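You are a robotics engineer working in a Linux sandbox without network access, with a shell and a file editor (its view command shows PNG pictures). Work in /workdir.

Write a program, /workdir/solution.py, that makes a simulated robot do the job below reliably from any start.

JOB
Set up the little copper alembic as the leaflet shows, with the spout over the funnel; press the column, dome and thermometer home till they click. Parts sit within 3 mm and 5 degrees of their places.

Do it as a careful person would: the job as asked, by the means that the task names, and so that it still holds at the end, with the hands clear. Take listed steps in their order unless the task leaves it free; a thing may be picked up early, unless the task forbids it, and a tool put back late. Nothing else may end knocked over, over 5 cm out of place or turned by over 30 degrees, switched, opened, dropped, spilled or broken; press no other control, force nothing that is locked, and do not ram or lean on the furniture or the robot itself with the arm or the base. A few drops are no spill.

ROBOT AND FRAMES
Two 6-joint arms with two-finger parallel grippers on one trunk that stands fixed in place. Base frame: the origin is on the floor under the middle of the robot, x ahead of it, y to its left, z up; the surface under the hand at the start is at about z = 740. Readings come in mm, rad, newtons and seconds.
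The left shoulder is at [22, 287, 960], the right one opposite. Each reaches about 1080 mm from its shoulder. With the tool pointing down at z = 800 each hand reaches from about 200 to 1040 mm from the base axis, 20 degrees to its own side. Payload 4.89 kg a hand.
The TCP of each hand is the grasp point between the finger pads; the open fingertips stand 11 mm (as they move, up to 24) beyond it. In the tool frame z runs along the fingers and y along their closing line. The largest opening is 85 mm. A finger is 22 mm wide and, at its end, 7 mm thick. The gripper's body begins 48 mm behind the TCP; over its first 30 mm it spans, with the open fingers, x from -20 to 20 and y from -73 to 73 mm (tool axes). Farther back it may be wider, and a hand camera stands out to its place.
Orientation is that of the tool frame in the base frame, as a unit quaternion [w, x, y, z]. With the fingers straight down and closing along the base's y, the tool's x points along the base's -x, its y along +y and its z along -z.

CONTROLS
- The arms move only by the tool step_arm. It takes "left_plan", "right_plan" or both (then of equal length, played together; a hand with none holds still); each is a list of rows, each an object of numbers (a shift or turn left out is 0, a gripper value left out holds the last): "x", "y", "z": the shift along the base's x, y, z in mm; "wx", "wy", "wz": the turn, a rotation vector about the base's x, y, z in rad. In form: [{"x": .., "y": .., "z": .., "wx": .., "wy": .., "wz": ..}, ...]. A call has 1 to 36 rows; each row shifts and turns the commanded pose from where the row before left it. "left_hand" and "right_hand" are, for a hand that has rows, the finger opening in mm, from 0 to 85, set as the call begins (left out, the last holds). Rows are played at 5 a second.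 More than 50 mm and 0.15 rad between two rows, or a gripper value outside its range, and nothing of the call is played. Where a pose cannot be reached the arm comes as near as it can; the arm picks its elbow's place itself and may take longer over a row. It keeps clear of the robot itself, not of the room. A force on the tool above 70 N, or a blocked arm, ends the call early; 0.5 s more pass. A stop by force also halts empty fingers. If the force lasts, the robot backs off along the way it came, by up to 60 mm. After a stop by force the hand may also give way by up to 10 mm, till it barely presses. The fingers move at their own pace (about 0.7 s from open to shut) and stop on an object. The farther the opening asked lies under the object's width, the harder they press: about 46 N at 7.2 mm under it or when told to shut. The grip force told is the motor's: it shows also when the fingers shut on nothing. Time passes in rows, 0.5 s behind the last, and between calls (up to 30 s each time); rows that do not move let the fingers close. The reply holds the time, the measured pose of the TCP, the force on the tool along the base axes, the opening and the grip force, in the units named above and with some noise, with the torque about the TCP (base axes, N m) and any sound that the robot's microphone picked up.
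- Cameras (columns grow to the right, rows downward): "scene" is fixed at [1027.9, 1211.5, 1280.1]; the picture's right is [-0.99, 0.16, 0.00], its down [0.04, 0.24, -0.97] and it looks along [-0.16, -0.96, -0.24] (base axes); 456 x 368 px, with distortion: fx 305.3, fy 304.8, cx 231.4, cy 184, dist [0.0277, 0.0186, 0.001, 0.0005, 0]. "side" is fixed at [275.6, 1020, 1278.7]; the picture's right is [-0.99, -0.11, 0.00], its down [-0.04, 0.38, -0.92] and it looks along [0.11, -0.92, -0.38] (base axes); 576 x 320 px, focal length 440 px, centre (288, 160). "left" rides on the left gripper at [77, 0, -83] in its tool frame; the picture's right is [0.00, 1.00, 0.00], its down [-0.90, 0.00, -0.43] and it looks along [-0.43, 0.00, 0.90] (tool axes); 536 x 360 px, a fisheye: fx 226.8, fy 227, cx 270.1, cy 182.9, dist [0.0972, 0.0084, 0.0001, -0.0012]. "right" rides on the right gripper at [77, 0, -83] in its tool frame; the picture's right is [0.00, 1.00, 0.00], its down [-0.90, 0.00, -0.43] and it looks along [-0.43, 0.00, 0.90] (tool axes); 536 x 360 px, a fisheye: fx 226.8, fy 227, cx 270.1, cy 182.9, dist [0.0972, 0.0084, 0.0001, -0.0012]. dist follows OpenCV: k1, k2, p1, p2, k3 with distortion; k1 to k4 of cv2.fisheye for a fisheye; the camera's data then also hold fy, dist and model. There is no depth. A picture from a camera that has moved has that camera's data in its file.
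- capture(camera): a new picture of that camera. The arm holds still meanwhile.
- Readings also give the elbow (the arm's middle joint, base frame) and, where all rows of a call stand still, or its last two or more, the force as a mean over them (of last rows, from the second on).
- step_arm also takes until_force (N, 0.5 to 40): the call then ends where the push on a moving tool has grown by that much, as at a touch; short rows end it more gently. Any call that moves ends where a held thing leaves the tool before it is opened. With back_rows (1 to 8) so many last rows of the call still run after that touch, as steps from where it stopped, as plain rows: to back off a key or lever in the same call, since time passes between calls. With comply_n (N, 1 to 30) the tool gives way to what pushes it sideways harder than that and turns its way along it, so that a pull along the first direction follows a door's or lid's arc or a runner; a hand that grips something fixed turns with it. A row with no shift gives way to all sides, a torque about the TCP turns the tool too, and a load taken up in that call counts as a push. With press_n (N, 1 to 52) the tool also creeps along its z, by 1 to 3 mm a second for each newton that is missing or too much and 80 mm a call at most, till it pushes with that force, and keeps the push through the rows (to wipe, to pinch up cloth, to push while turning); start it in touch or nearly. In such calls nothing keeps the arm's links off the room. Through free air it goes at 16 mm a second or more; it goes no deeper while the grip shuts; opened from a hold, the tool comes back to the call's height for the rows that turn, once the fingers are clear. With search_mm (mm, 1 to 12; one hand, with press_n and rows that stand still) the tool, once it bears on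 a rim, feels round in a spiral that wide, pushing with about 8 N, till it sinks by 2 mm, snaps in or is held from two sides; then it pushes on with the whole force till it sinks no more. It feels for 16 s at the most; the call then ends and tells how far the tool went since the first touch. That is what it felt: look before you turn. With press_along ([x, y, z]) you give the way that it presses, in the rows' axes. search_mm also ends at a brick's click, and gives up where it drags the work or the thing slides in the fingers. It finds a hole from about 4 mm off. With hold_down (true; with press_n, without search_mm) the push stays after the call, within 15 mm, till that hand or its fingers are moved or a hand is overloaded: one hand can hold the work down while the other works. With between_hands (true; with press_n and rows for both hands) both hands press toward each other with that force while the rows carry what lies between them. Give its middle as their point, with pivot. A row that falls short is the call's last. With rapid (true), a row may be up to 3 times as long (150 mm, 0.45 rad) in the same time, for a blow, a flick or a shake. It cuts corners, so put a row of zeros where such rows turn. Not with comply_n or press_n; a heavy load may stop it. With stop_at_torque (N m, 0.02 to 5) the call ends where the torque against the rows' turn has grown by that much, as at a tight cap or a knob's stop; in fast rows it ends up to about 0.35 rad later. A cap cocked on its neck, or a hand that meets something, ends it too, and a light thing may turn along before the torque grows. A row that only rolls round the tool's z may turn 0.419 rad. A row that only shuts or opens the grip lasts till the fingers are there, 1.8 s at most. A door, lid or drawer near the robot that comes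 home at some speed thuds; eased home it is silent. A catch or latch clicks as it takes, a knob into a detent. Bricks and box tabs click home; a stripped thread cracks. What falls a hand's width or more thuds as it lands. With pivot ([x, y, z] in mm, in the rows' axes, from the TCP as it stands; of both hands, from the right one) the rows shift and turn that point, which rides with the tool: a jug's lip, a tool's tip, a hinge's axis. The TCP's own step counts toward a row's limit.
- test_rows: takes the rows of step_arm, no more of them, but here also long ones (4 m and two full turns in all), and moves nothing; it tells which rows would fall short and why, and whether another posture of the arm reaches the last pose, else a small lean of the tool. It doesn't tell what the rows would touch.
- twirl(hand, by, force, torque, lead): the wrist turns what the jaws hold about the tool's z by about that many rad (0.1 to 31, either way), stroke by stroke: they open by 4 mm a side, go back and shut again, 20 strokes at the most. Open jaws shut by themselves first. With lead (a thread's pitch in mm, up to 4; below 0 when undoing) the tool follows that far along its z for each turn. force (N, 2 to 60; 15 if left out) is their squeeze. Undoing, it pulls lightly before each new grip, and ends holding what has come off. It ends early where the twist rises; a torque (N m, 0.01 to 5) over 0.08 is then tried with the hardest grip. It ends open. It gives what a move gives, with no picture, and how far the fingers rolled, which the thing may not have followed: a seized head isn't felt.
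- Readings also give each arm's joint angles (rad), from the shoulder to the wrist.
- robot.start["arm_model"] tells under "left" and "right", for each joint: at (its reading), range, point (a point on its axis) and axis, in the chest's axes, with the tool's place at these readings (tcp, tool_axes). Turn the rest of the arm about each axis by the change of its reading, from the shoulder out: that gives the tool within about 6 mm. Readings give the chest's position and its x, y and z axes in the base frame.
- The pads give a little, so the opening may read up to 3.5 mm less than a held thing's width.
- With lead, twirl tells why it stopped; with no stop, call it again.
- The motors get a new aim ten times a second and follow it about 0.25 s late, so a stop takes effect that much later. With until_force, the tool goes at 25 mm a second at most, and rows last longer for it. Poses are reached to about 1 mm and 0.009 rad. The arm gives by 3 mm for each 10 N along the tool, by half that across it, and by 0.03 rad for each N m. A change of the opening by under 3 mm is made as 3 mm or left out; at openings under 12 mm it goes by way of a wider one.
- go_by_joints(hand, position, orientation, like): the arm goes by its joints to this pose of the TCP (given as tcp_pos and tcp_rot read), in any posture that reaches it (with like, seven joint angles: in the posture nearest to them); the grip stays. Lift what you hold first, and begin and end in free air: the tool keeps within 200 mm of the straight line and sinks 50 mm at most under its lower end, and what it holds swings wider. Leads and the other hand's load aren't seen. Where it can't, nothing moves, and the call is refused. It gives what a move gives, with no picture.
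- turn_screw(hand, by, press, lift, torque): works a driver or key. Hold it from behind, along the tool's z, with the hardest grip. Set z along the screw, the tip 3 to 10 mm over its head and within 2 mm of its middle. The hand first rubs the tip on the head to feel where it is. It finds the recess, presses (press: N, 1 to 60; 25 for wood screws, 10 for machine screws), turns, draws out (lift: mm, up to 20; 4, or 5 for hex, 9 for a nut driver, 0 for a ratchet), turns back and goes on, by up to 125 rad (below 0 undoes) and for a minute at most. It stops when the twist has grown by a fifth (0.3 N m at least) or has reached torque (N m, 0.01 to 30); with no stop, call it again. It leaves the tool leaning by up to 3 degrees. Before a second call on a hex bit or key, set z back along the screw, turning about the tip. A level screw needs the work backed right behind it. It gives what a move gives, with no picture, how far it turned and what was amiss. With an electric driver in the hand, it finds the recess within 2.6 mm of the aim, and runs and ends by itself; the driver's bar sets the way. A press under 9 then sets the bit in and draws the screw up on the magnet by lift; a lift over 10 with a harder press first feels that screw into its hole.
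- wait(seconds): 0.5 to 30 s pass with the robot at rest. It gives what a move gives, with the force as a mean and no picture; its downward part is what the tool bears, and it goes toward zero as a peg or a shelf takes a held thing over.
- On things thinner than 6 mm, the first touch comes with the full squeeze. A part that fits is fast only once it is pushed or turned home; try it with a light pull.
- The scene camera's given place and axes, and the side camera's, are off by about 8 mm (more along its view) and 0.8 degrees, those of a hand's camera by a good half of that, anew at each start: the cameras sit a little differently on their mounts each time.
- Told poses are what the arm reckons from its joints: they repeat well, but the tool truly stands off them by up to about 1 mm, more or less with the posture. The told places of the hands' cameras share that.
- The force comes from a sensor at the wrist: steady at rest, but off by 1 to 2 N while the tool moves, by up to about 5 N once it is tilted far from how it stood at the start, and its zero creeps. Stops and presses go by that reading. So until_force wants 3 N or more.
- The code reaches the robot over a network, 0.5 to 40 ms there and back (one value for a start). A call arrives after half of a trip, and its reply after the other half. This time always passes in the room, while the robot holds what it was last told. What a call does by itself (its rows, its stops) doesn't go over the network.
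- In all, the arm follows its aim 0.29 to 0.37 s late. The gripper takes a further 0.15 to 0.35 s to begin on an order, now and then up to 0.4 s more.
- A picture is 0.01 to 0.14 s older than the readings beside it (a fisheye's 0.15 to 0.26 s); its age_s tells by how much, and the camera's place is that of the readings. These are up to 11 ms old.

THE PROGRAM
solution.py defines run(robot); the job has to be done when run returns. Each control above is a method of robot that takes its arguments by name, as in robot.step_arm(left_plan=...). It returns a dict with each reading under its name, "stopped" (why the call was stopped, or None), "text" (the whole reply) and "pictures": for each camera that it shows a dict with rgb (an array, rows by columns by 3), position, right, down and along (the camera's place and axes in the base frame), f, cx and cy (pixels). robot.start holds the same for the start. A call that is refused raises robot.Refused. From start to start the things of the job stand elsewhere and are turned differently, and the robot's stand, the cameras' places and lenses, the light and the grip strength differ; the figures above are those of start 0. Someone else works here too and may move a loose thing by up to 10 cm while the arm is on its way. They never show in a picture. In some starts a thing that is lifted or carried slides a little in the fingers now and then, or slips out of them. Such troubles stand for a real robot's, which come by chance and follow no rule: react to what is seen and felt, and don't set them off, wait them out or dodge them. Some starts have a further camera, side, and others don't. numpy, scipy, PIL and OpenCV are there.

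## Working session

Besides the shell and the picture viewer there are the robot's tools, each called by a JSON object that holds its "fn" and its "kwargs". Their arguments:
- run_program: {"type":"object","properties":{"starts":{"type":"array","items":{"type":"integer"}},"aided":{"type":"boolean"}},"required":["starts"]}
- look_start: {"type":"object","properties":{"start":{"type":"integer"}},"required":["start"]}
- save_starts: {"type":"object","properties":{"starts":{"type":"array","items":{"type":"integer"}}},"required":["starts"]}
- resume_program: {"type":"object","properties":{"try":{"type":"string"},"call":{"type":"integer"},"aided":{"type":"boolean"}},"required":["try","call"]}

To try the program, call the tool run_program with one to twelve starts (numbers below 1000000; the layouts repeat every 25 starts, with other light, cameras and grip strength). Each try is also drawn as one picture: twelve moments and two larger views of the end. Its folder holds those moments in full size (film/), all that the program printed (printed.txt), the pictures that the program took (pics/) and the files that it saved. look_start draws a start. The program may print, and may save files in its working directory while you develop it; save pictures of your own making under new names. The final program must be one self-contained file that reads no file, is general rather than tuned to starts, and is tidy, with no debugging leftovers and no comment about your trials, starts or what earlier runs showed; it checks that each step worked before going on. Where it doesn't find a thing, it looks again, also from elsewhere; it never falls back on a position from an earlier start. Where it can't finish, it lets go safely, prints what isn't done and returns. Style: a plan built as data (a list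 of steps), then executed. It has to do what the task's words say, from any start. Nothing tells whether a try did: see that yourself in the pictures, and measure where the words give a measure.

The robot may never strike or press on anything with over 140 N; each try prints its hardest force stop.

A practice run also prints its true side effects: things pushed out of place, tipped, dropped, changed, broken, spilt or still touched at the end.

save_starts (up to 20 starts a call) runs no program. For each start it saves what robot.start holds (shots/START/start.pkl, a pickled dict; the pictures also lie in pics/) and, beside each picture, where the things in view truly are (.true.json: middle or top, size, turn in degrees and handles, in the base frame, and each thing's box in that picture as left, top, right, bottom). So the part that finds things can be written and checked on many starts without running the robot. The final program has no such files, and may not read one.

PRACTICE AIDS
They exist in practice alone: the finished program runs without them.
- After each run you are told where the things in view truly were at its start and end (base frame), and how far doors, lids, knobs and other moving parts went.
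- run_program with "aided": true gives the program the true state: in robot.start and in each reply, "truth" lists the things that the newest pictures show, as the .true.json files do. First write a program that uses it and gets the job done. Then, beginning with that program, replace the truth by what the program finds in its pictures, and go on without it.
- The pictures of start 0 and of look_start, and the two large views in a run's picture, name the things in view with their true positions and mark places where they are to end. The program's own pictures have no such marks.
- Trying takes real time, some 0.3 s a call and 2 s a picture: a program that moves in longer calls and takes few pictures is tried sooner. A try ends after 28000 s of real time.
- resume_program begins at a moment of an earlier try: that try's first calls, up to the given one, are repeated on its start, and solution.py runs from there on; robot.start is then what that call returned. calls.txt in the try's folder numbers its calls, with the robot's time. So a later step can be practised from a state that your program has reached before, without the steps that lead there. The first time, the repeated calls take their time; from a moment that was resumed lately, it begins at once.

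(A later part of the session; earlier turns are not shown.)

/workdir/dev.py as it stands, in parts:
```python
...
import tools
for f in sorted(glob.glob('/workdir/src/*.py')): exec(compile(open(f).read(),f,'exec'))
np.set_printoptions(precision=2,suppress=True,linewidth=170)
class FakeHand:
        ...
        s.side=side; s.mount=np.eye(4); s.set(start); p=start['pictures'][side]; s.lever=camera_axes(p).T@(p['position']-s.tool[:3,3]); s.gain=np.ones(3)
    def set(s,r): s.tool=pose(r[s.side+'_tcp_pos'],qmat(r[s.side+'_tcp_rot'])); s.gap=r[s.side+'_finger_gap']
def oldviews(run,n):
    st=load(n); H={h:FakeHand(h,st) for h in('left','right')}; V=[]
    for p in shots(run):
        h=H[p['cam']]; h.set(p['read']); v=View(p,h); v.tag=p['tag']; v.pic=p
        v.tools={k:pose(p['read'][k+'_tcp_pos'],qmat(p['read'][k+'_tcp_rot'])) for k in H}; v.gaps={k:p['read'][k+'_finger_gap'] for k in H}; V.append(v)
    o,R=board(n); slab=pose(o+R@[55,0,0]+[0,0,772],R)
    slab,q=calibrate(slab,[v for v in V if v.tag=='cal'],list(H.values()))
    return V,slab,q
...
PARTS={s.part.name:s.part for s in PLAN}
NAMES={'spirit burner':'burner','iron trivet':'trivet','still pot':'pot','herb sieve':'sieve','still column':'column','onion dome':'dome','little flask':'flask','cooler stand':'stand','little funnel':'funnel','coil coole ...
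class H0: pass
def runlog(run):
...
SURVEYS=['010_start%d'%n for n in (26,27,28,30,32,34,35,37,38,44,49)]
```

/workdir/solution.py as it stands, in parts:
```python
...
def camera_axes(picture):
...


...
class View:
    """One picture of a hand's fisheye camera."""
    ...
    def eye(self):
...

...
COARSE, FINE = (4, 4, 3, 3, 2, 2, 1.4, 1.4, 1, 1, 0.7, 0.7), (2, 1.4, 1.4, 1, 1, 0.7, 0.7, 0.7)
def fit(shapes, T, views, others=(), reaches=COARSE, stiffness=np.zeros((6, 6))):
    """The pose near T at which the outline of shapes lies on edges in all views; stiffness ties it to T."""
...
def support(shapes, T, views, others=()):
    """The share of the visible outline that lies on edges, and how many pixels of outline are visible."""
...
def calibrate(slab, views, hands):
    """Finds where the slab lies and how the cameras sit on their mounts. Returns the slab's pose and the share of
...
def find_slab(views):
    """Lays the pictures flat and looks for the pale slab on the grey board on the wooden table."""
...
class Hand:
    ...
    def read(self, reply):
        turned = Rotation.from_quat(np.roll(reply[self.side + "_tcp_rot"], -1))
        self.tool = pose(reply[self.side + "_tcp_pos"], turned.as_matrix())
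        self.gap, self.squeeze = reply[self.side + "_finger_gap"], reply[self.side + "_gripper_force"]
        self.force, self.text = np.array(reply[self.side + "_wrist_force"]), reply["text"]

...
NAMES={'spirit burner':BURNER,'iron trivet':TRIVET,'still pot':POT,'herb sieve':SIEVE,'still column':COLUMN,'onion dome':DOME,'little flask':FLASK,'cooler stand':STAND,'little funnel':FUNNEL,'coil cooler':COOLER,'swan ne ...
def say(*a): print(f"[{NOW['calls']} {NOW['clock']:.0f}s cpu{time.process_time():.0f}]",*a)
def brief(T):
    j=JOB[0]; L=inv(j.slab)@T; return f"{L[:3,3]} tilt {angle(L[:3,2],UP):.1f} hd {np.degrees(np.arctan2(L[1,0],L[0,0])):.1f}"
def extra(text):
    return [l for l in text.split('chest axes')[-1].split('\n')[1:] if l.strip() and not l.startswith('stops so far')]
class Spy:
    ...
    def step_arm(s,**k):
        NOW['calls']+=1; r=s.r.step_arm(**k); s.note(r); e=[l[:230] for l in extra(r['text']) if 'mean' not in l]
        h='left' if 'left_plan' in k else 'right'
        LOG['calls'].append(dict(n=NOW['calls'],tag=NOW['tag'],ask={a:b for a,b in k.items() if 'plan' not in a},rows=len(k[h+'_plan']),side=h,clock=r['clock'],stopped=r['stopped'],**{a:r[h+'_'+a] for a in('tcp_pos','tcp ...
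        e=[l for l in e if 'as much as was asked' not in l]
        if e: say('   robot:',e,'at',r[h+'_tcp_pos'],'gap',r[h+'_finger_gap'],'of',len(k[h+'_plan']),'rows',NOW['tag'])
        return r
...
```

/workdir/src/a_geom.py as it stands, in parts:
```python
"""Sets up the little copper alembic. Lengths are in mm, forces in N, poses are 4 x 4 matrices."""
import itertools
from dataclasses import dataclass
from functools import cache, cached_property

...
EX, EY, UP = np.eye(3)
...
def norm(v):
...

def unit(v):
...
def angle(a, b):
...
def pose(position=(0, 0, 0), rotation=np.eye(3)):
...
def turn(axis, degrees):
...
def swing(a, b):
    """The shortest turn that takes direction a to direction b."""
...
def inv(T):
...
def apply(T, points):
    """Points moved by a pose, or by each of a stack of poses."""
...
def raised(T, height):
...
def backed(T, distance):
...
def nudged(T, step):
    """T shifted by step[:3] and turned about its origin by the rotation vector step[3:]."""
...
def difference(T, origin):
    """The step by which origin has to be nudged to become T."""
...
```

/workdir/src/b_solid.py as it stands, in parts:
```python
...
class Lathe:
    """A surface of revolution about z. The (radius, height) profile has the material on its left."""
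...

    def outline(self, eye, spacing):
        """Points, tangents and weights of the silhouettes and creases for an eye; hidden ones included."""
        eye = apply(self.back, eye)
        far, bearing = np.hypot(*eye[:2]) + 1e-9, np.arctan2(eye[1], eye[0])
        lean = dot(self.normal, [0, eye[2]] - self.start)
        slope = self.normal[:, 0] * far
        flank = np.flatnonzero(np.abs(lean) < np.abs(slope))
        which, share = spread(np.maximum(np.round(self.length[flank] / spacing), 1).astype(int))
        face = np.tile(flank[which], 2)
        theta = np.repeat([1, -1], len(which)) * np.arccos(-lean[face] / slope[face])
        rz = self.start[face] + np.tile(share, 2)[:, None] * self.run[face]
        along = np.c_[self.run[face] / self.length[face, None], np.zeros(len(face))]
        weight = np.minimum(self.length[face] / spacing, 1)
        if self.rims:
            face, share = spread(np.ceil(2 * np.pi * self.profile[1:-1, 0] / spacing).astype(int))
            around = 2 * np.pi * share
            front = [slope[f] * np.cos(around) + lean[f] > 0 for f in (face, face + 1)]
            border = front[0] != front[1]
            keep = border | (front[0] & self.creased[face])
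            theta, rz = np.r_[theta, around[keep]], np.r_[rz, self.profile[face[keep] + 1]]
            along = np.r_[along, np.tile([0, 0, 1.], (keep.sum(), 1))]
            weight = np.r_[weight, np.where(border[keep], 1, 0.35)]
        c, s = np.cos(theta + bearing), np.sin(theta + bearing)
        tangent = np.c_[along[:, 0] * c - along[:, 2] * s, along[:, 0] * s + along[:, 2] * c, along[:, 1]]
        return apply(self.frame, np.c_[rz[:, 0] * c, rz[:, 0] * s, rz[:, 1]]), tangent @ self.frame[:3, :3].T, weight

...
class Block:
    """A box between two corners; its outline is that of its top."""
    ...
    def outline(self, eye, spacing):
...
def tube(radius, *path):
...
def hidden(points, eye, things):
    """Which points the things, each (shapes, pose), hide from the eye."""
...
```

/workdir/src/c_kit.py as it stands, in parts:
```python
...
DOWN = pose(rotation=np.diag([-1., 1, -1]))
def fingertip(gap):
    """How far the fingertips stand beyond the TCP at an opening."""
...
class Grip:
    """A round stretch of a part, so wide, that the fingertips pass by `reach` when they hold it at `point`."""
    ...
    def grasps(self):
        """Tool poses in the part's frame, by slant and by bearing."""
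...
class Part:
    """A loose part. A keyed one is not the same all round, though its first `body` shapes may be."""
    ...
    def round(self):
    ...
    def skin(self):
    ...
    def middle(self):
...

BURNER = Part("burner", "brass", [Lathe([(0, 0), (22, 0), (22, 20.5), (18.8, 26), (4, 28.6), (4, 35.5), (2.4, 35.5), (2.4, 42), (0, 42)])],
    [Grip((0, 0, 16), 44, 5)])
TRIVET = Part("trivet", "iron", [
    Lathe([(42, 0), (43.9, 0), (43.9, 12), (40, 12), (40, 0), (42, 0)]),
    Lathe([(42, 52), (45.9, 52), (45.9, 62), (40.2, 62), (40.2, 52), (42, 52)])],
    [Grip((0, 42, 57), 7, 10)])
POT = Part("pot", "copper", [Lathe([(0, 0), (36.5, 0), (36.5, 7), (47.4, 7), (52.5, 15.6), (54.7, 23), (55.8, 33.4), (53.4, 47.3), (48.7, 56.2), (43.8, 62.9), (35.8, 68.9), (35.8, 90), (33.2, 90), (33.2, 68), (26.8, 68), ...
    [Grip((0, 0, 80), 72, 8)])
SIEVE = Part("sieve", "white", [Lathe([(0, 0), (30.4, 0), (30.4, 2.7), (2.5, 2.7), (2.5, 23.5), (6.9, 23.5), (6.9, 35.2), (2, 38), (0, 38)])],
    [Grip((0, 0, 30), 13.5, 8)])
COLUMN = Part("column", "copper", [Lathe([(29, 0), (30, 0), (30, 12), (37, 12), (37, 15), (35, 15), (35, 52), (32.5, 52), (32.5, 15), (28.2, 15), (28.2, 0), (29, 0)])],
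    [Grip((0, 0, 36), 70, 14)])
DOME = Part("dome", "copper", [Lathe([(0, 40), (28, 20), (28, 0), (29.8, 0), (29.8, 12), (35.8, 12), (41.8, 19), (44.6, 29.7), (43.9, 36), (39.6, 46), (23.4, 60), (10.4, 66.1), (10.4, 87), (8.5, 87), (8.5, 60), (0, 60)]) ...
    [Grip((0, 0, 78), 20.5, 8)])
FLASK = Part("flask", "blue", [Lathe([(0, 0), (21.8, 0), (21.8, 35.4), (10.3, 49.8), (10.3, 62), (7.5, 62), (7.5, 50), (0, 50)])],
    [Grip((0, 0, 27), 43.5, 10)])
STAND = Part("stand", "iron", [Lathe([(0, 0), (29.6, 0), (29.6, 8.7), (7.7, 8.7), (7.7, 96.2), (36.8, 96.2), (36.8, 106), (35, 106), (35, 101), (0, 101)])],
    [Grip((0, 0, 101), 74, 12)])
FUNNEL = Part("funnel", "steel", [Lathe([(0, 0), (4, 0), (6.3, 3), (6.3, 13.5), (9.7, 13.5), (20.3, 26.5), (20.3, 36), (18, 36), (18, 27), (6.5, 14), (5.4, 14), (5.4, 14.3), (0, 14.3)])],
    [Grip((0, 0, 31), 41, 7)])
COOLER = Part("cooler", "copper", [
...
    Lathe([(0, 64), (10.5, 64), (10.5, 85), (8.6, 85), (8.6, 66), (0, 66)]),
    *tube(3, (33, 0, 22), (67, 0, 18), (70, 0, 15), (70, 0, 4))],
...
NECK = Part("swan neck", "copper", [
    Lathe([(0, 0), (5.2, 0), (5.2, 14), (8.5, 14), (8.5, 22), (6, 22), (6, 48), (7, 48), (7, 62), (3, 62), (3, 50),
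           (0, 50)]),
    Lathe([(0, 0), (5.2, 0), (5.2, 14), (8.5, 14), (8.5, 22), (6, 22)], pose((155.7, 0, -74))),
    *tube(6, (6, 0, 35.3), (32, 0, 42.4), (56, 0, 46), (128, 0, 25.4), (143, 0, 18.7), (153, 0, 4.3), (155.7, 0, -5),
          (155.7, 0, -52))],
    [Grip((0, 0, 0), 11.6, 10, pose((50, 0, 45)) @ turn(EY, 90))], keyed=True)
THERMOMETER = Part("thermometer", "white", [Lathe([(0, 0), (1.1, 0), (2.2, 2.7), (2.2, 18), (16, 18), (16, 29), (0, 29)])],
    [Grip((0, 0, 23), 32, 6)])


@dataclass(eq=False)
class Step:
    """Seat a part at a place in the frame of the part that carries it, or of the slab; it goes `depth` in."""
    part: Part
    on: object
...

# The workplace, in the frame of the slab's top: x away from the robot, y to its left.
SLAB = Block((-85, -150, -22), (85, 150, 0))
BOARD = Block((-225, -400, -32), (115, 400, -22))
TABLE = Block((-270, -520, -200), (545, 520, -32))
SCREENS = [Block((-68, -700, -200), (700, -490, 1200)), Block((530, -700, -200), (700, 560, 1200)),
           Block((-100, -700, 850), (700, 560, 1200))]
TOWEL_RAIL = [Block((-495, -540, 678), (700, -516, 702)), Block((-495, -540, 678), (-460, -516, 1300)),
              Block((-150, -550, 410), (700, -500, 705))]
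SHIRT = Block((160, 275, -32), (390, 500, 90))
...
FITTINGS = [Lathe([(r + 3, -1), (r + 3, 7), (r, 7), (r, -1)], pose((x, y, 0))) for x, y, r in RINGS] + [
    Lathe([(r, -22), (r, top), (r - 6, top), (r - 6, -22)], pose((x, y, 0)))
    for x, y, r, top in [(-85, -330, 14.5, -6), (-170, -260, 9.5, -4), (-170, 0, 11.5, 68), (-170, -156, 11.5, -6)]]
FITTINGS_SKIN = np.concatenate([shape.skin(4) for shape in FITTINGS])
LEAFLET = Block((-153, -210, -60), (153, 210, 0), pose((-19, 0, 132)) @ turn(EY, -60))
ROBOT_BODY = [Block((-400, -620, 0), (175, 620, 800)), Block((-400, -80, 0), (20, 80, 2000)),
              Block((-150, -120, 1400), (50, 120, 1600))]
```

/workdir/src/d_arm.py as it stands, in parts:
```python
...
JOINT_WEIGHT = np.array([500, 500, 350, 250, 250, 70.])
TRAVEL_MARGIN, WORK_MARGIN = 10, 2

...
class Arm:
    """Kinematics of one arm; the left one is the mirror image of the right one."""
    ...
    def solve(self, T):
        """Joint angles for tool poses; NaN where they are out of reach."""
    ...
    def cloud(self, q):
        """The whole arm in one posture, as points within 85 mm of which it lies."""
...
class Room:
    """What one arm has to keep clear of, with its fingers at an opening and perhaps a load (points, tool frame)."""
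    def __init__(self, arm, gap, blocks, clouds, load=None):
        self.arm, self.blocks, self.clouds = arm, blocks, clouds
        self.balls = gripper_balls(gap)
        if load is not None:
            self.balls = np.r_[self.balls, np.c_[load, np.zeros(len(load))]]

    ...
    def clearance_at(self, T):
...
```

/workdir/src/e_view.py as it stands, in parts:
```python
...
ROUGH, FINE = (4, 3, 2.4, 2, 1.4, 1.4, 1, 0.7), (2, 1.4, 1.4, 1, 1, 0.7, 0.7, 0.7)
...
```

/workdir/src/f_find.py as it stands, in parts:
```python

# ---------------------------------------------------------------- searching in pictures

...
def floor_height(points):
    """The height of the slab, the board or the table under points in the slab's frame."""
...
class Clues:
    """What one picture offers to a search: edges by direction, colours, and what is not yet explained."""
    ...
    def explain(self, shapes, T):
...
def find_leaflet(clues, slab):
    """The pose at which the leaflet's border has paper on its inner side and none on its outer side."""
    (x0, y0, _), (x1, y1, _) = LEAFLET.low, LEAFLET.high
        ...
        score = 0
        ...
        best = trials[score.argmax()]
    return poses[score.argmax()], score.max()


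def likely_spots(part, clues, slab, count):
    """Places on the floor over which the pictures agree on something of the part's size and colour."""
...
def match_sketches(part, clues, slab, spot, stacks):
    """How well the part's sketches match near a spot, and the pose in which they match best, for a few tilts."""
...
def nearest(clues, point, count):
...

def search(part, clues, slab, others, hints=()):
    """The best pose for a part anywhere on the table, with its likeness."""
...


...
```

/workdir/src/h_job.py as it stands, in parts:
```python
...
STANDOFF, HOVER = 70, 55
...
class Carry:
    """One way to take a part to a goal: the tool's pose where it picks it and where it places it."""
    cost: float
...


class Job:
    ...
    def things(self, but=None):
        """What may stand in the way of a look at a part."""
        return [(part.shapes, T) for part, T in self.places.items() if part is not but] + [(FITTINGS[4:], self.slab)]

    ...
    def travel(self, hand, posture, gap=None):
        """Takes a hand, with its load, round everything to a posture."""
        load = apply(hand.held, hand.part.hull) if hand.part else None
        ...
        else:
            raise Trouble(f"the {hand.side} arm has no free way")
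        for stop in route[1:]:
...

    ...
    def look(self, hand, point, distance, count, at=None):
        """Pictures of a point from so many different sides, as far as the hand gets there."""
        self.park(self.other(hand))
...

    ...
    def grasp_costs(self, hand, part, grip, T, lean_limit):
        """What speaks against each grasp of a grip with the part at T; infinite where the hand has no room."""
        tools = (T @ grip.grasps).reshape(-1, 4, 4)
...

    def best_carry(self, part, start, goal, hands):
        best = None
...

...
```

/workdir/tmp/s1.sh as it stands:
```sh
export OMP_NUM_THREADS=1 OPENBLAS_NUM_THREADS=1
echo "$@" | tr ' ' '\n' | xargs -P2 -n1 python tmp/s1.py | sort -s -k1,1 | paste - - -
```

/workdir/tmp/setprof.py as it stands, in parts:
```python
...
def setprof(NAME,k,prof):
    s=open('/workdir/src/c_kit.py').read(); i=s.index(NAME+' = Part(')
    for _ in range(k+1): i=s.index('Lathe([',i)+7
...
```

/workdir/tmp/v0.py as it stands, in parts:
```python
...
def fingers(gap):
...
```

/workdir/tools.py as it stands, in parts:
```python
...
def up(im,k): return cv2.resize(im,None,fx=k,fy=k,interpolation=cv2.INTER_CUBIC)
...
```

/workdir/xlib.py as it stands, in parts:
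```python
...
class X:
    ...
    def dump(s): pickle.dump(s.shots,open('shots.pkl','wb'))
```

View /workdir/tmp/a.png

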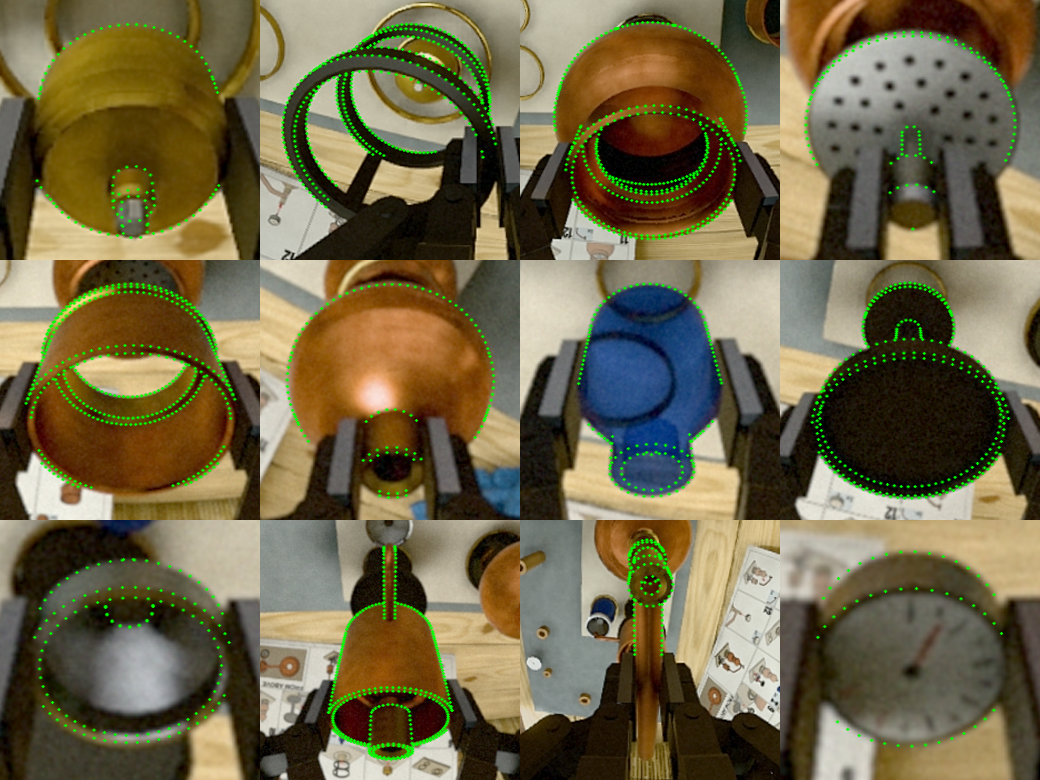

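```bash
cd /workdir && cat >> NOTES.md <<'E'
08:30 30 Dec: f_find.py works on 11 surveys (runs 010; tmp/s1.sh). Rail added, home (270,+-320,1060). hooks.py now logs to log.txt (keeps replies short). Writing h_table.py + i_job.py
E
python - <<'E'
s=open('/workdir/src/c_kit.py').read()
a=s.index("BURNER = Part"); b=s.index("# The workplace, in")
s=s[:a]+'''BURNER = Part("burner", "brass", [
    Lathe([(0, 0), (22, 0), (22, 20.5), (18.8, 26), (4, 28.6), (4, 35.5), (2.4, 35.5), (2.4, 42), (0, 42)])],
    [Grip((0, 0, 16), 44, 5)])
TRIVET = Part("trivet", "iron", [
    Lathe([(42, 52), (45.9, 52), (45.9, 62), (40.2, 62), (40.2, 52), (42, 52)]),
    Lathe([(42, 0), (43.9, 0), (43.9, 12), (40, 12), (40, 0), (42, 0)])],
    [Grip((0, 43, 57), 7, 10)])
POT = Part("pot", "copper", [
    Lathe([(0, 0), (36.5, 0), (36.5, 7), (47.4, 7), (52.5, 15.6), (54.7, 23), (55.8, 33.4), (53.4, 47.3), (48.7, 56.2),
           (43.8, 62.9), (35.8, 68.9), (35.8, 90), (33.2, 90), (33.2, 68), (26.8, 68), (26.8, 66), (45, 56), (53, 32),
           (35, 9), (0, 9)])],
    [Grip((0, 0, 80), 72, 8)])
SIEVE = Part("sieve", "white", [
    Lathe([(0, 0), (30.4, 0), (30.4, 2.7), (2.5, 2.7), (2.5, 23.5), (6.9, 23.5), (6.9, 35.2), (2, 38), (0, 38)])],
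    [Grip((0, 0, 30), 13.5, 8)])
COLUMN = Part("column", "copper", [
    Lathe([(29, 0), (30, 0), (30, 12), (37, 12), (37, 15), (35, 15), (35, 52), (32.5, 52), (32.5, 15), (28.2, 15),
           (28.2, 0), (29, 0)])],
    [Grip((0, 0, 36), 70, 14)])
DOME = Part("dome", "copper", [
    Lathe([(0, 40), (28, 20), (28, 0), (29.8, 0), (29.8, 12), (35.8, 12), (41.8, 19), (44.6, 29.7), (43.9, 36),
           (39.6, 46), (23.4, 60), (10.4, 66.1), (10.4, 87), (8.5, 87), (8.5, 60), (0, 60)])],
    [Grip((0, 0, 78), 20.5, 8)])
FLASK = Part("flask", "blue", [
    Lathe([(0, 0), (21.8, 0), (21.8, 35.4), (10.3, 49.8), (10.3, 62), (7.5, 62), (7.5, 50), (0, 50)])],
    [Grip((0, 0, 27), 43.5, 10)])
STAND = Part("stand", "iron", [
    Lathe([(0, 0), (29.6, 0), (29.6, 8.7), (7.7, 8.7), (7.7, 96.2), (36.8, 96.2), (36.8, 106), (35, 106), (35, 101),
           (0, 101)])],
    [Grip((0, 0, 101), 74, 12)])
FUNNEL = Part("funnel", "steel", [
    Lathe([(0, 0), (4, 0), (6.3, 3), (6.3, 13.5), (9.7, 13.5), (20.3, 26.5), (20.3, 36), (18, 36), (18, 27), (6.5, 14),
           (5.4, 14), (5.4, 14.3), (0, 14.3)])],
    [Grip((0, 0, 31), 41, 7)])
COOLER = Part("cooler", "copper", [
    Lathe([(0, 0), (31.5, 0), (32.7, 3.4), (32.7, 70), (30.2, 70), (30.2, 4), (0, 4)]),
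    Lathe([(0, 64), (10.5, 64), (10.5, 85), (8.6, 85), (8.6, 66), (0, 66)]),
    *tube(3, (33, 0, 22), (67, 0, 18), (70, 0, 15), (70, 0, 4))],
    [Grip((0, 0, 58), 66, 12)], keyed=True, body=2)
NECK = Part("swan neck", "copper", [
    Lathe([(0, 0), (5.2, 0), (5.2, 14), (8.5, 14), (8.5, 22), (6, 22), (6, 48), (7, 48), (7, 62), (3, 62), (3, 50),
           (0, 50)]),
    Lathe([(0, 0), (5.2, 0), (5.2, 14), (8.5, 14), (8.5, 22), (6, 22)], pose((155.7, 0, -72))),
    *tube(6, (6, 0, 35.3), (32, 0, 42.4), (56, 0, 46), (128, 0, 25.4), (143, 0, 18.7), (153, 0, 4.3), (155.7, 0, -5),
          (155.7, 0, -50))],
    [Grip((0, 0, 0), 11.6, 10, pose((50, 0, 45)) @ turn(EY, 90))], keyed=True)
THERMOMETER = Part("thermometer", "white", [
    Lathe([(0, 0), (1.1, 0), (2.2, 2.7), (2.2, 18), (16, 18), (16, 29), (0, 29)])],
    [Grip((0, 0, 23), 32, 6)])
PLAINEST_FIRST = [POT, DOME, COLUMN, COOLER, TRIVET, STAND, FLASK, BURNER, NECK, THERMOMETER, SIEVE, FUNNEL]


@dataclass(eq=False)
class Step:
    """Seat a part at a place and heading in the slab's frame. It goes `depth` into a ring of the slab or into the
    part that it is `on`, where it has some play. One that clicks is pressed home with the fingers `click` apart."""
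    part: Part
    place: tuple
    depth: float
    on: Part = None
    play: float = 0
    heading: float = 0
    click: float = None


PLAN = [
    Step(BURNER, (15, 70, 0), 7),
    Step(TRIVET, (15, 70, 0), 7),
    Step(POT, (15, 70, 55), 7, on=TRIVET, play=2),
    Step(SIEVE, (15, 70, 123), 22, on=POT, play=1),
    Step(COLUMN, (15, 70, 133), 12, on=POT, play=0.5, click=60),
    Step(DOME, (15, 70, 173), 12, on=COLUMN, play=0.5, click=12),
    Step(FLASK, (-40, -85, 0), 7),
    Step(STAND, (30, -85, 0), 7),
    Step(FUNNEL, (-40, -85, 48), 14, on=FLASK, play=0.3),
    Step(COOLER, (30, -85, 100), 6, on=STAND, play=1, heading=180),
    Step(NECK, (15, 70, 245), 15, on=DOME, play=1.5, heading=-84.5),
    Step(THERMOMETER, (15, 70, 292), 15, on=NECK, click=12),
]
STEP_OF = {step.part: step for step in PLAN}

'''+s[b:]
s=s.replace("LEAFLET = Block(","NECK_REST = pose((-170, 0, 54)) @ turn(UP, -90)\nLEAFLET = Block(")
open('/workdir/src/c_kit.py','w').write(s)

s=open('/workdir/src/f_find.py').read()
a=s.index("def search(")
s=s[:a]+'''def search(part, clues, slab, others, hints):
    """The best pose for a part among the hints and anywhere on the table, after its merit."""
    stacks, tried, rated = {}, [], [(0, None)]
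    guesses = [guess for spot in likely_spots(part, clues, slab, 18)
               for guess in match_sketches(part, clues, slab, spot, stacks)]
    for _, T in sorted(guesses, key=lambda guess: -guess[0] - 0.02 * (guess[1][2, 2] > 0.85)):
        if len(tried) < 8 and all(norm(apply(T, part.middle) - apply(U, part.middle)) > 0.3 * part.radius
                                  or angle(T[:3, 2], U[:3, 2]) > 20 for U in tried):
            tried.append(T)
    for k, T in enumerate([*hints, *tried]):
        near = nearest(clues, apply(T, part.middle), 6)
        T = fit(part.shapes[:part.body], T, [clue.view for clue in near], others,
                ROUGH if part.round else (7, 7, 5, 5) + ROUGH)
        points = apply(inv(slab) @ T, part.core)
        gap = (points[:, 2] - floor_height(points)).min()
        unrest = abs(min(gap, 0) if k < len(hints) else gap)
        rated.append((likeness(part, T, near, others) - 0.02 * np.clip(unrest - 2.5, 0, 10), T))
    global RATED; RATED=rated[1:]
    return max(rated, key=lambda entry: entry[0])


def likeness(part, T, clues, others):
    """How well edges and colours bear out that a part is at a pose."""
    share, _ = support(part.shapes[:part.body], T, [clue.view for clue in clues], others)
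    points, total, seen = apply(T, part.core), 0, 0
    for clue in clues:
        value, visible = clue.at(clue.colour(part.colour), points)
        visible = visible * ~hidden(points, clue.view.eye, others)
        total, seen = total + value @ visible, seen + visible.sum()
    return share * min(total / (seen + 5) / 0.25, 1)


def spun(part, T, clues, others):
    """T, turned about the part's axis till what stands out from its round body lies where the pictures show it."""
    near, others = nearest(clues, T[:3, 3], 6), [(part.shapes[:part.body], T), *others]
    spout = np.concatenate([shape.skin(5) for shape in part.shapes[part.body:]])

    def evidence(U):
        share, length = support(part.shapes[part.body:], U, [clue.view for clue in near], others)
        colour = np.mean([clue.at(clue.colour(part.colour), apply(U, spout))[0] for clue in near])
        return (share + colour - 0.4) * length

    return max((T @ turn(UP, spin) for spin in range(0, 360, 3)), key=evidence)
'''
open('/workdir/src/f_find.py','w').write(s)
E
cat > src/g_hand.py <<'E'


# ---------------------------------------------------------------- driving a hand


class Trouble(Exception):
    """Something went wrong that a fresh look and another attempt may mend."""


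@dataclass
class Load:
    """A part in a hand: where it came from, its pose in the tool frame, and how far off the camera reads that."""
    part: Part
    grip: Grip
    origin: np.ndarray
    held: np.ndarray
    misreading: np.ndarray
    lost: bool = False


class Hand:
    """One arm with its gripper and camera. `aim` is the commanded pose, `tool` the measured one."""

    def __init__(self, robot, side):
        self.robot, self.side, self.arm = robot, side, Arm(side)
        self.read(robot.start)
        picture = robot.start["pictures"][side]
        self.lever = camera_axes(picture).T @ (picture["position"] - self.tool[:3, 3])
        self.camera = inv(self.tool) @ pose(picture["position"], camera_axes(picture))
        self.aim, self.mount, self.load, self.clicked = self.tool, np.eye(4), None, False

    def read(self, reply):
        turned = Rotation.from_quat(np.roll(reply[self.side + "_tcp_rot"], -1))
        self.tool = pose(reply[self.side + "_tcp_pos"], turned.as_matrix())
        self.gap = reply[self.side + "_finger_gap"]

    @property
    def posture(self):
        return self.arm.solve(self.aim)

    @property
    def carried(self):
        return self.tool @ self.load.held

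    def play(self, poses, gap=None, **options):
        """One call through the poses. Returns why it was stopped, if it was."""
        rows = [dict(zip(("x", "y", "z", "wx", "wy", "wz"), difference(b, a).tolist()))
                for a, b in zip([self.aim, *poses], poses)]
        if gap is not None:
            options[self.side + "_hand"] = float(gap)
        reply = self.robot.step_arm(**{self.side + "_plan": rows}, **options)
        self.read(reply)
        self.aim = self.tool if reply["stopped"] or "press_n" in options else poses[-1]
        self.clicked |= bool(re.search("heard:.*(snap|click)", reply["text"]))
        if self.load and ("left the tool" in str(reply["stopped"]) or self.gap < self.load.grip.width - 4.5):
            self.load.lost = True
            raise Trouble(f"the {self.load.part.name} slipped out of the fingers")
        return reply["stopped"]

    def follow(self, path, stride, gap=None, **options):
        """Runs gently along a path, a function of 0..1, with at most about `stride` mm in a row."""
        coarse = path(np.linspace(0, 1, 9))
        steps = np.array([difference(b, a) for a, b in zip(coarse, coarse[1:])])
        rows = int(13 * max(norm(steps[:, :3]).max(), 340 * norm(steps[:, 3:]).max()) / stride) + 2
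        calls = rows // 33 + 1
        for k in range(calls):
            ease = (1 - np.cos(np.linspace(0, np.pi, rows // calls + 2)[1:])) / 2
            poses = path((k + ease) / calls)
            stopped = self.play([*poses, poses[-1]], gap, **options)
            if stopped:
                raise Trouble(f"the {self.side} arm was stopped: {stopped}")
        lag = difference(self.tool, self.aim)
        self.aim = self.tool if norm(lag[:3]) > 1.5 else nudged(self.aim, 0.4 * lag)
        if norm(lag[:3]) > 8:
            raise Trouble(f"the {self.side} arm fell short")

    def swing_to(self, posture, gap=None):
        start = self.posture
        self.follow(lambda t: self.arm.pose(start + t[:, None] * (posture - start))[0], 34 if self.load else 46, gap)

    def slide_to(self, T, stride=16, **options):
        start, step = self.aim, difference(T, self.aim)
        self.follow(lambda t: np.array([nudged(start, share * step) for share in t]), stride, **options)

    def feel_down(self, distance):
        """Sinks slowly till the hand touches something, and tells whether it did."""
        for heights in np.array_split(np.arange(distance), int(distance / 36) + 1):
            if self.play([raised(self.aim, -1 - k) for k in range(len(heights))], until_force=4):
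                return True
        return False

    def press(self, force, **options):
        self.play([self.aim] * 8, press_n=force, press_along=[0, 0, -1], **options)

    def set_gap(self, gap):
        self.play([self.aim] * 6, gap)

    def let_go(self):
        grip, self.load = self.load.grip, None
        self.set_gap(grip.opening)

    def picture(self):
        return View(self.robot.capture(camera=self.side)["pictures"][self.side], self)

    def see_load(self):
        """How the camera sees the load shifted in the fingers, which leave it free only along their faces."""
        view, shapes, axes = self.picture(), self.load.part.shapes, np.kron(np.eye(2), self.tool[:3, :3])
        stiffness = axes @ np.diag([0.3, 30, 0.1, 3e4, 6e2, 3e4]) @ axes.T
        pivots = [turn(EY, pitch) @ self.load.held for pitch in (-30, -20, -10, 0, 10, 20, 30)]
        slides = [raised(self.tool @ held, -drop) for held in pivots for drop in (0, 6, 12)]
        for starts in ([self.carried], slides):
            rated = [(support(shapes, T, [view])[0], T) for T in (fit(shapes, U, [view], (), COARSE, stiffness) for U in starts)]
            share, T = max(rated, key=lambda entry: entry[0])
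            if share > 0.48:
                return difference(inv(self.tool) @ T, self.load.held)
        return self.load.misreading

    def check_load(self):
        """Notes where the load has slid to, if it has."""
        shift = self.see_load() - self.load.misreading
        if norm(shift[:3]) > 1.2 or norm(shift[3:]) > 0.025:
            self.load.held = nudged(self.load.held, shift)
E
rm src/h_job.py
cat > src/h_table.py <<'E'


# ---------------------------------------------------------------- getting about and knowing where things are

SIGHT = unit(np.array([-0.3, 0, 0.95]))
VIEW_TURNS = np.array([turn(UP, heading) @ turn(EY, lean) @ DOWN
                       for heading in range(-180, 180, 20) for lean in (-32, -15, 0, 17)])
LEAFLET_ZONE = Block((150, -520, -32), (545, 100, 240))
PARTS_ZONE = Block((-270, -520, -32), (545, 520, 118))
CONVINCING = 0.48


class Table:
    """The poses of the slab, the leaflet and the parts. A part without a place is in a hand or has to be found."""

    def __init__(self, robot):
        self.hands = [Hand(robot, "left"), Hand(robot, "right")]
        self.first_views = [View(robot.start["pictures"][hand.side], hand) for hand in self.hands]
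        self.slab, self.leaflet = find_slab(self.first_views), None
        self.places, self.last_seen, self.seated = {}, {}, set()

    def other(self, hand):
        return self.hands[hand is self.hands[0]]

    @property
    def missing(self):
        held = [hand.load.part for hand in self.hands if hand.load]
        return [part for part in PLAINEST_FIRST if part not in self.places and part not in held]

    def forget(self, part):
        self.seated.discard(part)
        self.last_seen[part] = self.places.pop(part)

    def things(self, but=None):
        """What may stand in the way of a look at a part."""
        fixed = [(FITTINGS[4:], self.slab)] + ([] if self.leaflet is None else [([LEAFLET], self.leaflet)])
        return [(part.shapes, T) for part, T in self.places.items() if part is not but] + fixed

    def room(self, hand, gap, places=None, load=None, other_posture=None, wary=True):
        """Where a hand may go; while parts are missing, a wary one stays above all that may stand on the table."""
        zones = [SLAB, BOARD, TABLE, SHIRT, *SCREENS, *TOWEL_RAIL] + ([PARTS_ZONE] if wary and self.missing else [])
        blocks = [block.at(self.slab) for block in zones] + ROBOT_BODY
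        blocks.append(LEAFLET_ZONE.at(self.slab) if self.leaflet is None else LEAFLET.at(self.leaflet).grown(7))
        skins = [apply(T, part.skin) for part, T in (self.places if places is None else places).items()]
        other = self.other(hand).arm
        clouds = [(cKDTree(np.concatenate(skins + [apply(self.slab, FITTINGS_SKIN)])), 0),
                  other.cloud(other.home if other_posture is None else other_posture)]
        return Room(hand.arm, gap, blocks, clouds, load)

    def travel(self, hand, posture, gap=None):
        """Takes a hand, with its load, round everything to a posture."""
        load = apply(hand.load.held, hand.load.part.hull) if hand.load else None
        room = self.room(hand, max(hand.gap, gap or 0), None, load, self.other(hand).posture)
        for margin, detour in [(TRAVEL_MARGIN, 130), (6, 70), (4, 200), (WORK_MARGIN, 100)]:
            route = room.route(hand.posture, posture, margin, detour)
            if route is not None:
                for stop in route[1:]:
                    hand.swing_to(stop, gap)
                return
        raise Trouble(f"the {hand.side} arm has no free way")

    def park(self, hand):
        if norm((hand.posture - hand.arm.home) * JOINT_WEIGHT) > 20:
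            self.travel(hand, hand.arm.home)

    def withdraw(self, hand):
        """Draws a hand back along its fingers and up out of the parts, as far as there is room."""
        room = self.room(hand, hand.gap, other_posture=self.other(hand).posture, wary=False)
        top = apply(self.slab, PARTS_ZONE.high)[2] + 45
        for move in (lambda T, s: backed(T, s * STANDOFF), lambda T, s: raised(T, s * max(top - T[2, 3], 0))):
            poses = np.array([move(hand.aim, share) for share in np.linspace(0, 1, 9)])
            clearance = room.clearance_at(poses)
            free = np.cumprod(clearance > min(clearance[0] - 3, WORK_MARGIN)).sum()
            hand.slide_to(poses[max(free - 1, 0)], 12)

    def look(self, hand, point, distance, count, at=None):
        """Pictures of a point from so many different sides, as far as the hand gets there."""
        self.park(self.other(hand))
        tools = np.concatenate([VIEW_TURNS] * 2)
        sights, far = tools[:, :3, :3] @ SIGHT, np.repeat([1, 1.35], len(VIEW_TURNS))
        eyes = point - distance * far[:, None] * sights
        tools[:, :3, 3] = eyes - tools[:, :3, :3] @ hand.camera[:3, 3]
        postures = hand.arm.solve(tools)
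        free = np.flatnonzero(self.room(hand, 85).clearance(postures) > 2 * TRAVEL_MARGIN)
        probes, things = point + 18 * np.array([EX, EY, -EX, -EY, UP]), self.things(at)
        merit = np.array([-12. * hidden(probes, eyes[k], things).sum() - 45 * (far[k] - 1) for k in free])
        views, novelty = [], np.full(len(free), 55.)
        while len(views) < count and np.isfinite(merit).any():
            pick = np.argmax(merit + novelty - norm((postures[free] - hand.posture) * JOINT_WEIGHT) / 45)
            k, merit[pick] = free[pick], -np.inf
            self.travel(hand, postures[k], 85)
            views.append(hand.picture())
            novelty = np.minimum(novelty, 0.8 * angle(sights[free], sights[k])
                                 + 0.15 * angle(tools[free, :3, 0], tools[k, :3, 0]))
        return views

    def sweep(self, shift):
        """Pictures of the slab and of both ends of the table, from places that vary with shift."""
        views = []
        for hand, side in zip(self.hands, (1, -1)):
            views += self.look(hand, apply(self.slab, (-shift, shift * side, 0)), 260, 4)
            views += self.look(hand, apply(self.slab, (shift - 50, (300 + shift) * side, 0)), 320, 4)
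        return views

    def survey(self):
        """Finds the slab, calibrates both cameras on it, and finds the leaflet and the parts."""
        for shift in (0, 40, -40):
            views = self.sweep(shift)
            for guess in (self.slab, find_slab(views)):
                for hand in self.hands:
                    hand.mount = np.eye(4)
                self.slab, share = calibrate(guess, views, self.hands)
                if share > 0.3:
                    self.leaflet = find_leaflet([Clues(view, self.slab) for view in views], self.slab)
                    return self.search(views)
        raise Trouble("the slab is not to be seen")

    def search(self, views):
        """Looks through pictures for all missing parts."""
        clues, found = [Clues(view, self.slab) for view in views], []
        for clue, (shapes, T) in itertools.product(clues, self.things()):
            if shapes[0] is not FITTINGS[4]:
                clue.explain(shapes, T)
        for part in self.missing:
            hints = [self.slab @ NECK_REST] if part is NECK else []
            if part in self.last_seen:
                hints += [self.last_seen[part], STEP_OF[part].pose(self.slab)]
            merit, T = search(part, clues, self.slab, self.things(), hints)
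            if merit > CONVINCING:
                self.places[part] = spun(part, T, clues, self.things()) if part.body else T
                found.append(part)
                for clue in clues:
                    clue.explain(part.shapes[:part.body], T)

    def find_missing(self):
        """Looks for missing parts round where they were last seen, then all over the table."""
        for part, distance in itertools.product(self.missing, (300, 420)):
            if part in self.missing and part in self.last_seen:
                point = apply(self.last_seen[part], part.middle)
                point[2] = self.slab[2, 3]
                views = self.look(self.hands[int(point[1] < 0)], point, distance, 5)
                self.notice_moves(views)
                self.search(views)
        for shift in (40, -40, 80):
            if self.missing:
                views = self.sweep(shift)
                for part in set(self.places) - self.seated:
                    self.forget(part)
                self.search(views)
        if self.missing:
            raise Trouble(f"the {self.missing[0].name} is not to be seen")

    def notice_moves(self, views):
        """Forgets the loose parts that the pictures ought to show and don't."""
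        for part in [part for part in self.places if part not in self.seated]:
            T, others = self.places[part], self.things(part)
            near = [view for view in views if norm(view.eye - T[:3, 3]) < 450]
            share, length = support(part.shapes, T, near, others)
            if length > 3.5 * part.radius and share < 0.4:
                U = fit(part.shapes, T, near, others, ROUGH, np.diag([1, 1, 1, 3e3, 3e3, 3e3]))
                if support(part.shapes, U, near, others)[0] < 0.4:
                    self.forget(part)

    def measure(self, part, views, upright=False):
        """Fits a part to fresh pictures, if it is still about where it was."""
        others, clues = self.things(part), [Clues(view, self.slab) for view in views]
        stiffness = np.diag([0, 0, 0, 1, 1, 0]) * (3e4 if upright else 1e3)
        T = fit(part.shapes[:part.body], self.places[part], views, others, COARSE, stiffness)
        if likeness(part, T, clues, others) < 0.42:
            self.forget(part)
            raise Trouble(f"the {part.name} is not where it was")
        if part.body:
            T = fit(part.shapes, spun(part, T, clues, others), views, others, FINE, stiffness)
        self.places[part] = T

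    def inspect(self, hand, part, count):
        """Has a close look at a part, and returns the pictures."""
        views = self.look(hand, apply(self.places[part], part.middle), 200, count, part)
        self.measure(part, views, part in self.seated)
        self.notice_moves(views)
        if self.missing:
            raise Trouble(f"the {self.missing[0].name} has been moved")
        return views
E
cat > src/i_job.py <<'E'


# ---------------------------------------------------------------- doing the job

ATTEMPTS = 6


@dataclass
class Carry:
    """One way to take a part to a goal: the tool's pose where it picks it and where it places it."""
    cost: float
    hand: Hand
    grip: Grip
    pick: np.ndarray
    place: np.ndarray


class Job:
    def __init__(self, robot):
        self.table = Table(robot)
        self.clicked, self.measured_by = set(), {}

    # ---- choosing how to hold a part

    def grasp_costs(self, hand, part, grip, T, lean_limit):
        """What speaks against each grasp of a grip with the part at T; infinite where the hand has no room."""
        tools = (T @ grip.grasps).reshape(-1, 4, 4)
        lean = angle(tools[:, :3, 2], -UP)
        rest = {other: place for other, place in self.table.places.items() if other is not part}
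        wide, shut = self.table.room(hand, grip.opening, {**rest, part: T}), self.table.room(hand, grip.width, rest)
        slack = np.where(lean < lean_limit, 8., -1)
        for room, poses, margin in [
                (wide, tools, WORK_MARGIN), (shut, tools, WORK_MARGIN), (wide, backed(tools, STANDOFF), TRAVEL_MARGIN),
                (shut, raised(tools, HOVER), TRAVEL_MARGIN), (shut, raised(tools, HOVER / 2), WORK_MARGIN),
                (wide, backed(tools, STANDOFF / 4), WORK_MARGIN), (wide, backed(tools, STANDOFF / 2), WORK_MARGIN)]:
            left = slack > 0
            slack[left] = np.minimum(slack[left], room.clearance_at(poses[left]) - margin)
        cost = np.where(slack > 0, (lean / 15) ** 2 + 0.8 * (8 - slack), np.inf)
        shape = grip.grasps.shape[:2]
        return cost.reshape(shape), tools.reshape(*shape, 4, 4), hand.arm.solve(tools).reshape(*shape, 6)

    def best_carry(self, part, start, goal, hands):
        best = None
        for hand, grip in itertools.product(hands, part.grips):
            pick_cost, picks, pick_postures = self.grasp_costs(hand, part, grip, start, 65)
            if np.isinf(pick_cost).all():
                continue
            place_cost, places, place_postures = self.grasp_costs(hand, part, grip, goal, 100)
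            way = norm((pick_postures[:, :, None] - place_postures[:, None]) * JOINT_WEIGHT)
            stretch = np.maximum(1.3 - pick_postures[..., 2], 0) * 8 + abs(pick_postures[..., 5]) / 3
            cost = (pick_cost + stretch)[:, :, None] + place_cost[:, None] + way / 200 + grip.dislike
            if part.keyed:
                cost[:, ~np.eye(cost.shape[1], dtype=bool)] = np.inf
            cost = np.nan_to_num(cost, nan=np.inf, posinf=np.inf)
            slant, a, b = np.unravel_index(cost.argmin(), cost.shape)
            if cost.min() < (best.cost if best else np.inf):
                best = Carry(cost.min(), hand, grip, picks[slant, a], places[slant, b])
        return best

    def goal(self, step):
        """Where the part of a step goes: at its place, as far as the play in what carries it allows."""
        goal = step.pose(self.table.slab)
        if step.on:
            height = step.place[2] + step.depth - STEP_OF[step.on].place[2]
            off = (apply(self.table.places[step.on], height * UP) - goal[:3, 3]) * [1, 1, 0]
            goal = pose(unit(off) * max(norm(off) - step.play, 0)) @ goal
        return goal

    # ---- handling a part

    def fetch(self, hand, part, goal):
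        """Takes a part up and brings it over a goal."""
        table = self.table
        views = table.inspect(hand, part, 2)
        carry = self.best_carry(part, table.places[part], goal, [hand])
        if not carry:
            raise Trouble(f"the {hand.side} hand has no room to take the {part.name}")
        planned = table.places[part]
        table.travel(hand, hand.arm.solve(backed(carry.pick, STANDOFF)), carry.grip.opening)
        views.append(hand.picture())
        table.measure(part, views)
        T = table.places[part]
        if min(support(part.shapes, T, [view], table.things(part))[0] for view in views[-1:]) < 0.35:
            table.forget(part)
            raise Trouble(f"the {part.name} has been moved")
        if not part.keyed:
            T = T @ swing(EX, (inv(T) @ planned)[:3, 0] * [1, 1, 0])
        grasp = inv(planned) @ carry.pick
        hand.slide_to(backed(T @ grasp, 40))
        hand.slide_to(T @ grasp, 6, until_force=7)
        hand.set_gap(max(carry.grip.width - 14, 0))
        table.forget(part)
        if abs(hand.gap - carry.grip.width) > 4:
            hand.set_gap(carry.grip.opening)
            raise Trouble(f"the fingers missed the {part.name}")
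        held = inv(grasp)
        held[[0, 2], 3] = (inv(hand.tool) @ T)[[0, 2], 3]
        hand.load = Load(part, carry.grip, T, held, np.zeros(6))
        limit = np.repeat([1.2, 0.025], 3)
        hand.load.misreading = np.clip(hand.see_load(), -limit, limit)
        hand.slide_to(raised(hand.aim, HOVER), 10)
        table.travel(hand, hand.arm.solve(raised(carry.place, HOVER)))

    @staticmethod
    def hover(hand, goal, height):
        """Brings the load to a height over a goal, going by how it now sits in the fingers."""
        hand.check_load()
        if not hand.load.part.keyed:
            goal = pose(goal[:3, 3], (swing(hand.carried[:3, 2], goal[:3, 2]) @ hand.carried)[:3, :3])
        for lift in (max(hand.carried[2, 3] - goal[2, 3] - 15, height), height, height):
            hand.slide_to(raised(goal, lift) @ inv(hand.load.held), 10)

    def release(self, hand):
        self.table.places[hand.load.part] = hand.carried
        hand.let_go()
        hand.slide_to(backed(hand.aim, STANDOFF), 12)

    def set_down(self, hand, goal):
        self.hover(hand, goal, 25)
        hand.feel_down(35)
        self.release(hand)

    def seat(self, hand, step, goal):
        """Lowers the load into its seat, feeling round for it if it lands on the rim."""
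        for radius in (4, 6, 9):
            self.hover(hand, goal, step.depth + 12)
            if not hand.feel_down(step.depth + 20):
                raise Trouble(f"nothing is there to carry the {step.part.name}")
            hand.press(7)
            if hand.carried[2, 3] - goal[2, 3] > step.depth / 2:
                hand.press(10, search_mm=radius)
            hand.check_load()
            if hand.carried[2, 3] - goal[2, 3] < step.depth / 2:
                return
            hand.slide_to(raised(hand.aim, 15), 6)
        raise Trouble(f"the {step.part.name} does not go into its seat")

    def press_home(self, hand, step):
        """Presses on a part's top with the fingertips, harder and harder, till it clicks."""
        table, part = self.table, step.part
        top = pose(apply(table.places[part], part.height * UP))
        tools = np.array([top @ turn(UP, h) @ backed(DOWN, fingertip(step.click)) for h in range(0, 360, 15)])
        room = table.room(hand, step.click, {other: T for other, T in table.places.items() if other is not part})
        free = tools[np.minimum(room.clearance_at(tools), room.clearance_at(raised(tools, 25))) > WORK_MARGIN]
        if not len(free):
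            raise Trouble(f"there is no room to press the {part.name} home")
        tool = free[norm((hand.arm.solve(free) - hand.posture) * JOINT_WEIGHT).argmin()]
        hand.set_gap(step.click)
        table.travel(hand, hand.arm.solve(raised(tool, 25)))
        hand.slide_to(raised(tool, 12))
        if hand.feel_down(20):
            for force in (15, 22, 29, 36, 42, 47, 52, 52):
                if not hand.clicked:
                    hand.press(force)
        hand.slide_to(raised(hand.aim, 40), 10)

    # ---- the steps

    def error(self, step):
        """By how many mm and degrees the part of a step is off its place."""
        T, goal = self.table.places[step.part], step.pose(self.table.slab)
        turned = angle(T[:3, :3].T, goal[:3, :3].T)
        return norm(apply(T, step.part.middle[2] * UP) - apply(goal, step.part.middle[2] * UP)), max(turned[[2, 0][:1 + step.part.keyed]])

    def confirm(self, hand, step, leniency):
        """Looks whether the part of a step sits where it belongs."""
        table, part = self.table, step.part
        table.inspect(hand, part, 3)
        self.measured_by[part] = hand
        distance, degrees = self.error(step)
        fast = part in self.clicked or any(STEP_OF[other].on is part for other in table.seated)
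        if not fast and (distance > 2.5 + leniency or degrees > 4 + leniency):
            table.seated.discard(part)
            raise Trouble(f"the {part.name} sits {distance:.1f} mm and {degrees:.0f} degrees off its place")

    def do(self, step, leniency):
        table, part = self.table, step.part
        carry = self.best_carry(part, table.places[part], self.goal(step), table.hands)
        if not carry:
            return self.turn_over(step)
        hand = carry.hand
        if step.on and self.measured_by[step.on] is not hand:
            self.confirm(hand, STEP_OF[step.on], leniency + 1)
        goal = self.goal(step)
        self.fetch(hand, part, goal)
        hand.clicked = False
        self.seat(hand, step, goal)
        for force in (13, 19):
            if step.click and not hand.clicked:
                hand.press(force)
        self.release(hand)
        if step.click and not hand.clicked:
            self.press_home(hand, step)
            if not hand.clicked:
                raise Trouble(f"the {part.name} did not click")
        if step.click:
            self.clicked.add(part)
            table.places[part] = goal
        table.seated.add(part)
        self.confirm(hand, step, leniency)

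    def turn_over(self, step):
        raise Trouble(f"no hand can take the {step.part.name} to its place")

    def get_clear(self):
        """After a trouble: puts back what the hands still hold, and takes them away from the parts."""
        for hand in self.table.hands:
            if hand.load and not hand.load.lost:
                origin = hand.load.origin
                hand.slide_to(raised(hand.aim, 30), 10)
                self.table.travel(hand, hand.arm.solve(raised(origin, HOVER) @ inv(hand.load.held)))
                self.set_down(hand, origin)
            elif hand.load:
                self.table.last_seen[hand.load.part] = hand.carried
                hand.let_go()
            if norm((hand.posture - hand.arm.home) * JOINT_WEIGHT) > 20:
                self.table.withdraw(hand)

    @property
    def to_do(self):
        return [step for step in PLAN if step.part not in self.table.seated]

    def complete(self):
        """Works through the plan; a step that fails, or comes undone, is taken up again."""
        self.table.survey()
        failures, troubled = dict.fromkeys(PLAN, 0), False
        while self.to_do or troubled:
            step = (self.to_do or PLAN[-1:])[0]
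            try:
                if troubled:
                    self.get_clear()
                    troubled = False
                elif self.table.missing:
                    self.table.find_missing()
                else:
                    self.do(step, 0.4 * failures[step])
            except Trouble as trouble:
                print(f"While setting the {step.part.name}: {trouble}")
                failures[step], troubled = failures[step] + 1, True
                if failures[step] > ATTEMPTS:
                    raise


def run(robot):
    job = Job(robot)
    try:
        job.complete()
    except (Trouble, robot.Refused) as trouble:
        print(f"Giving up: {trouble}")
    for hand in job.table.hands:
        try:
            job.get_clear()
            job.table.park(hand)
        except (Trouble, robot.Refused) as trouble:
            print(f"The {hand.side} hand is not parked: {trouble}")
    print("Not done: " + ", ".join(step.part.name for step in job.to_do) if job.to_do else "The alembic is set up.")
E
python - <<'E'
import re
def sub(f,a,b):
    s=open('/workdir/src/'+f).read(); assert a in s,(f,a); open('/workdir/src/'+f,'w').write(s.replace(a,b))
sub('a_geom.py',"import itertools\n","import itertools\nimport re\n")
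sub('b_solid.py',"    def outline(self, eye, spacing):\n        (x0","    def grown(self, margin):\n        return Block(self.low - margin, self.high + margin, self.frame)\n\n    def outline(self, eye, spacing):\n        (x0")
sub('c_kit.py',"    click: float = None\n","    click: float = None\n\n    def pose(self, slab):\n        return slab @ pose(self.place) @ turn(UP, self.heading)\n")
sub('d_arm.py',"TRAVEL_MARGIN, WORK_MARGIN = 10, 2","TRAVEL_MARGIN, WORK_MARGIN, STANDOFF, HOVER = 10, 2, 70, 55")
sub('d_arm.py',"np.c_[load, np.zeros(len(load))]","np.c_[load, np.full(len(load), 6)]")
sub('f_find.py',"return poses[score.argmax()], score.max()","return poses[score.argmax()]")
E
cat > hooks.py <<'E'


# ================================================================ development hooks
import pickle, time, traceback, builtins
np.set_printoptions(precision=1,suppress=True,linewidth=200)
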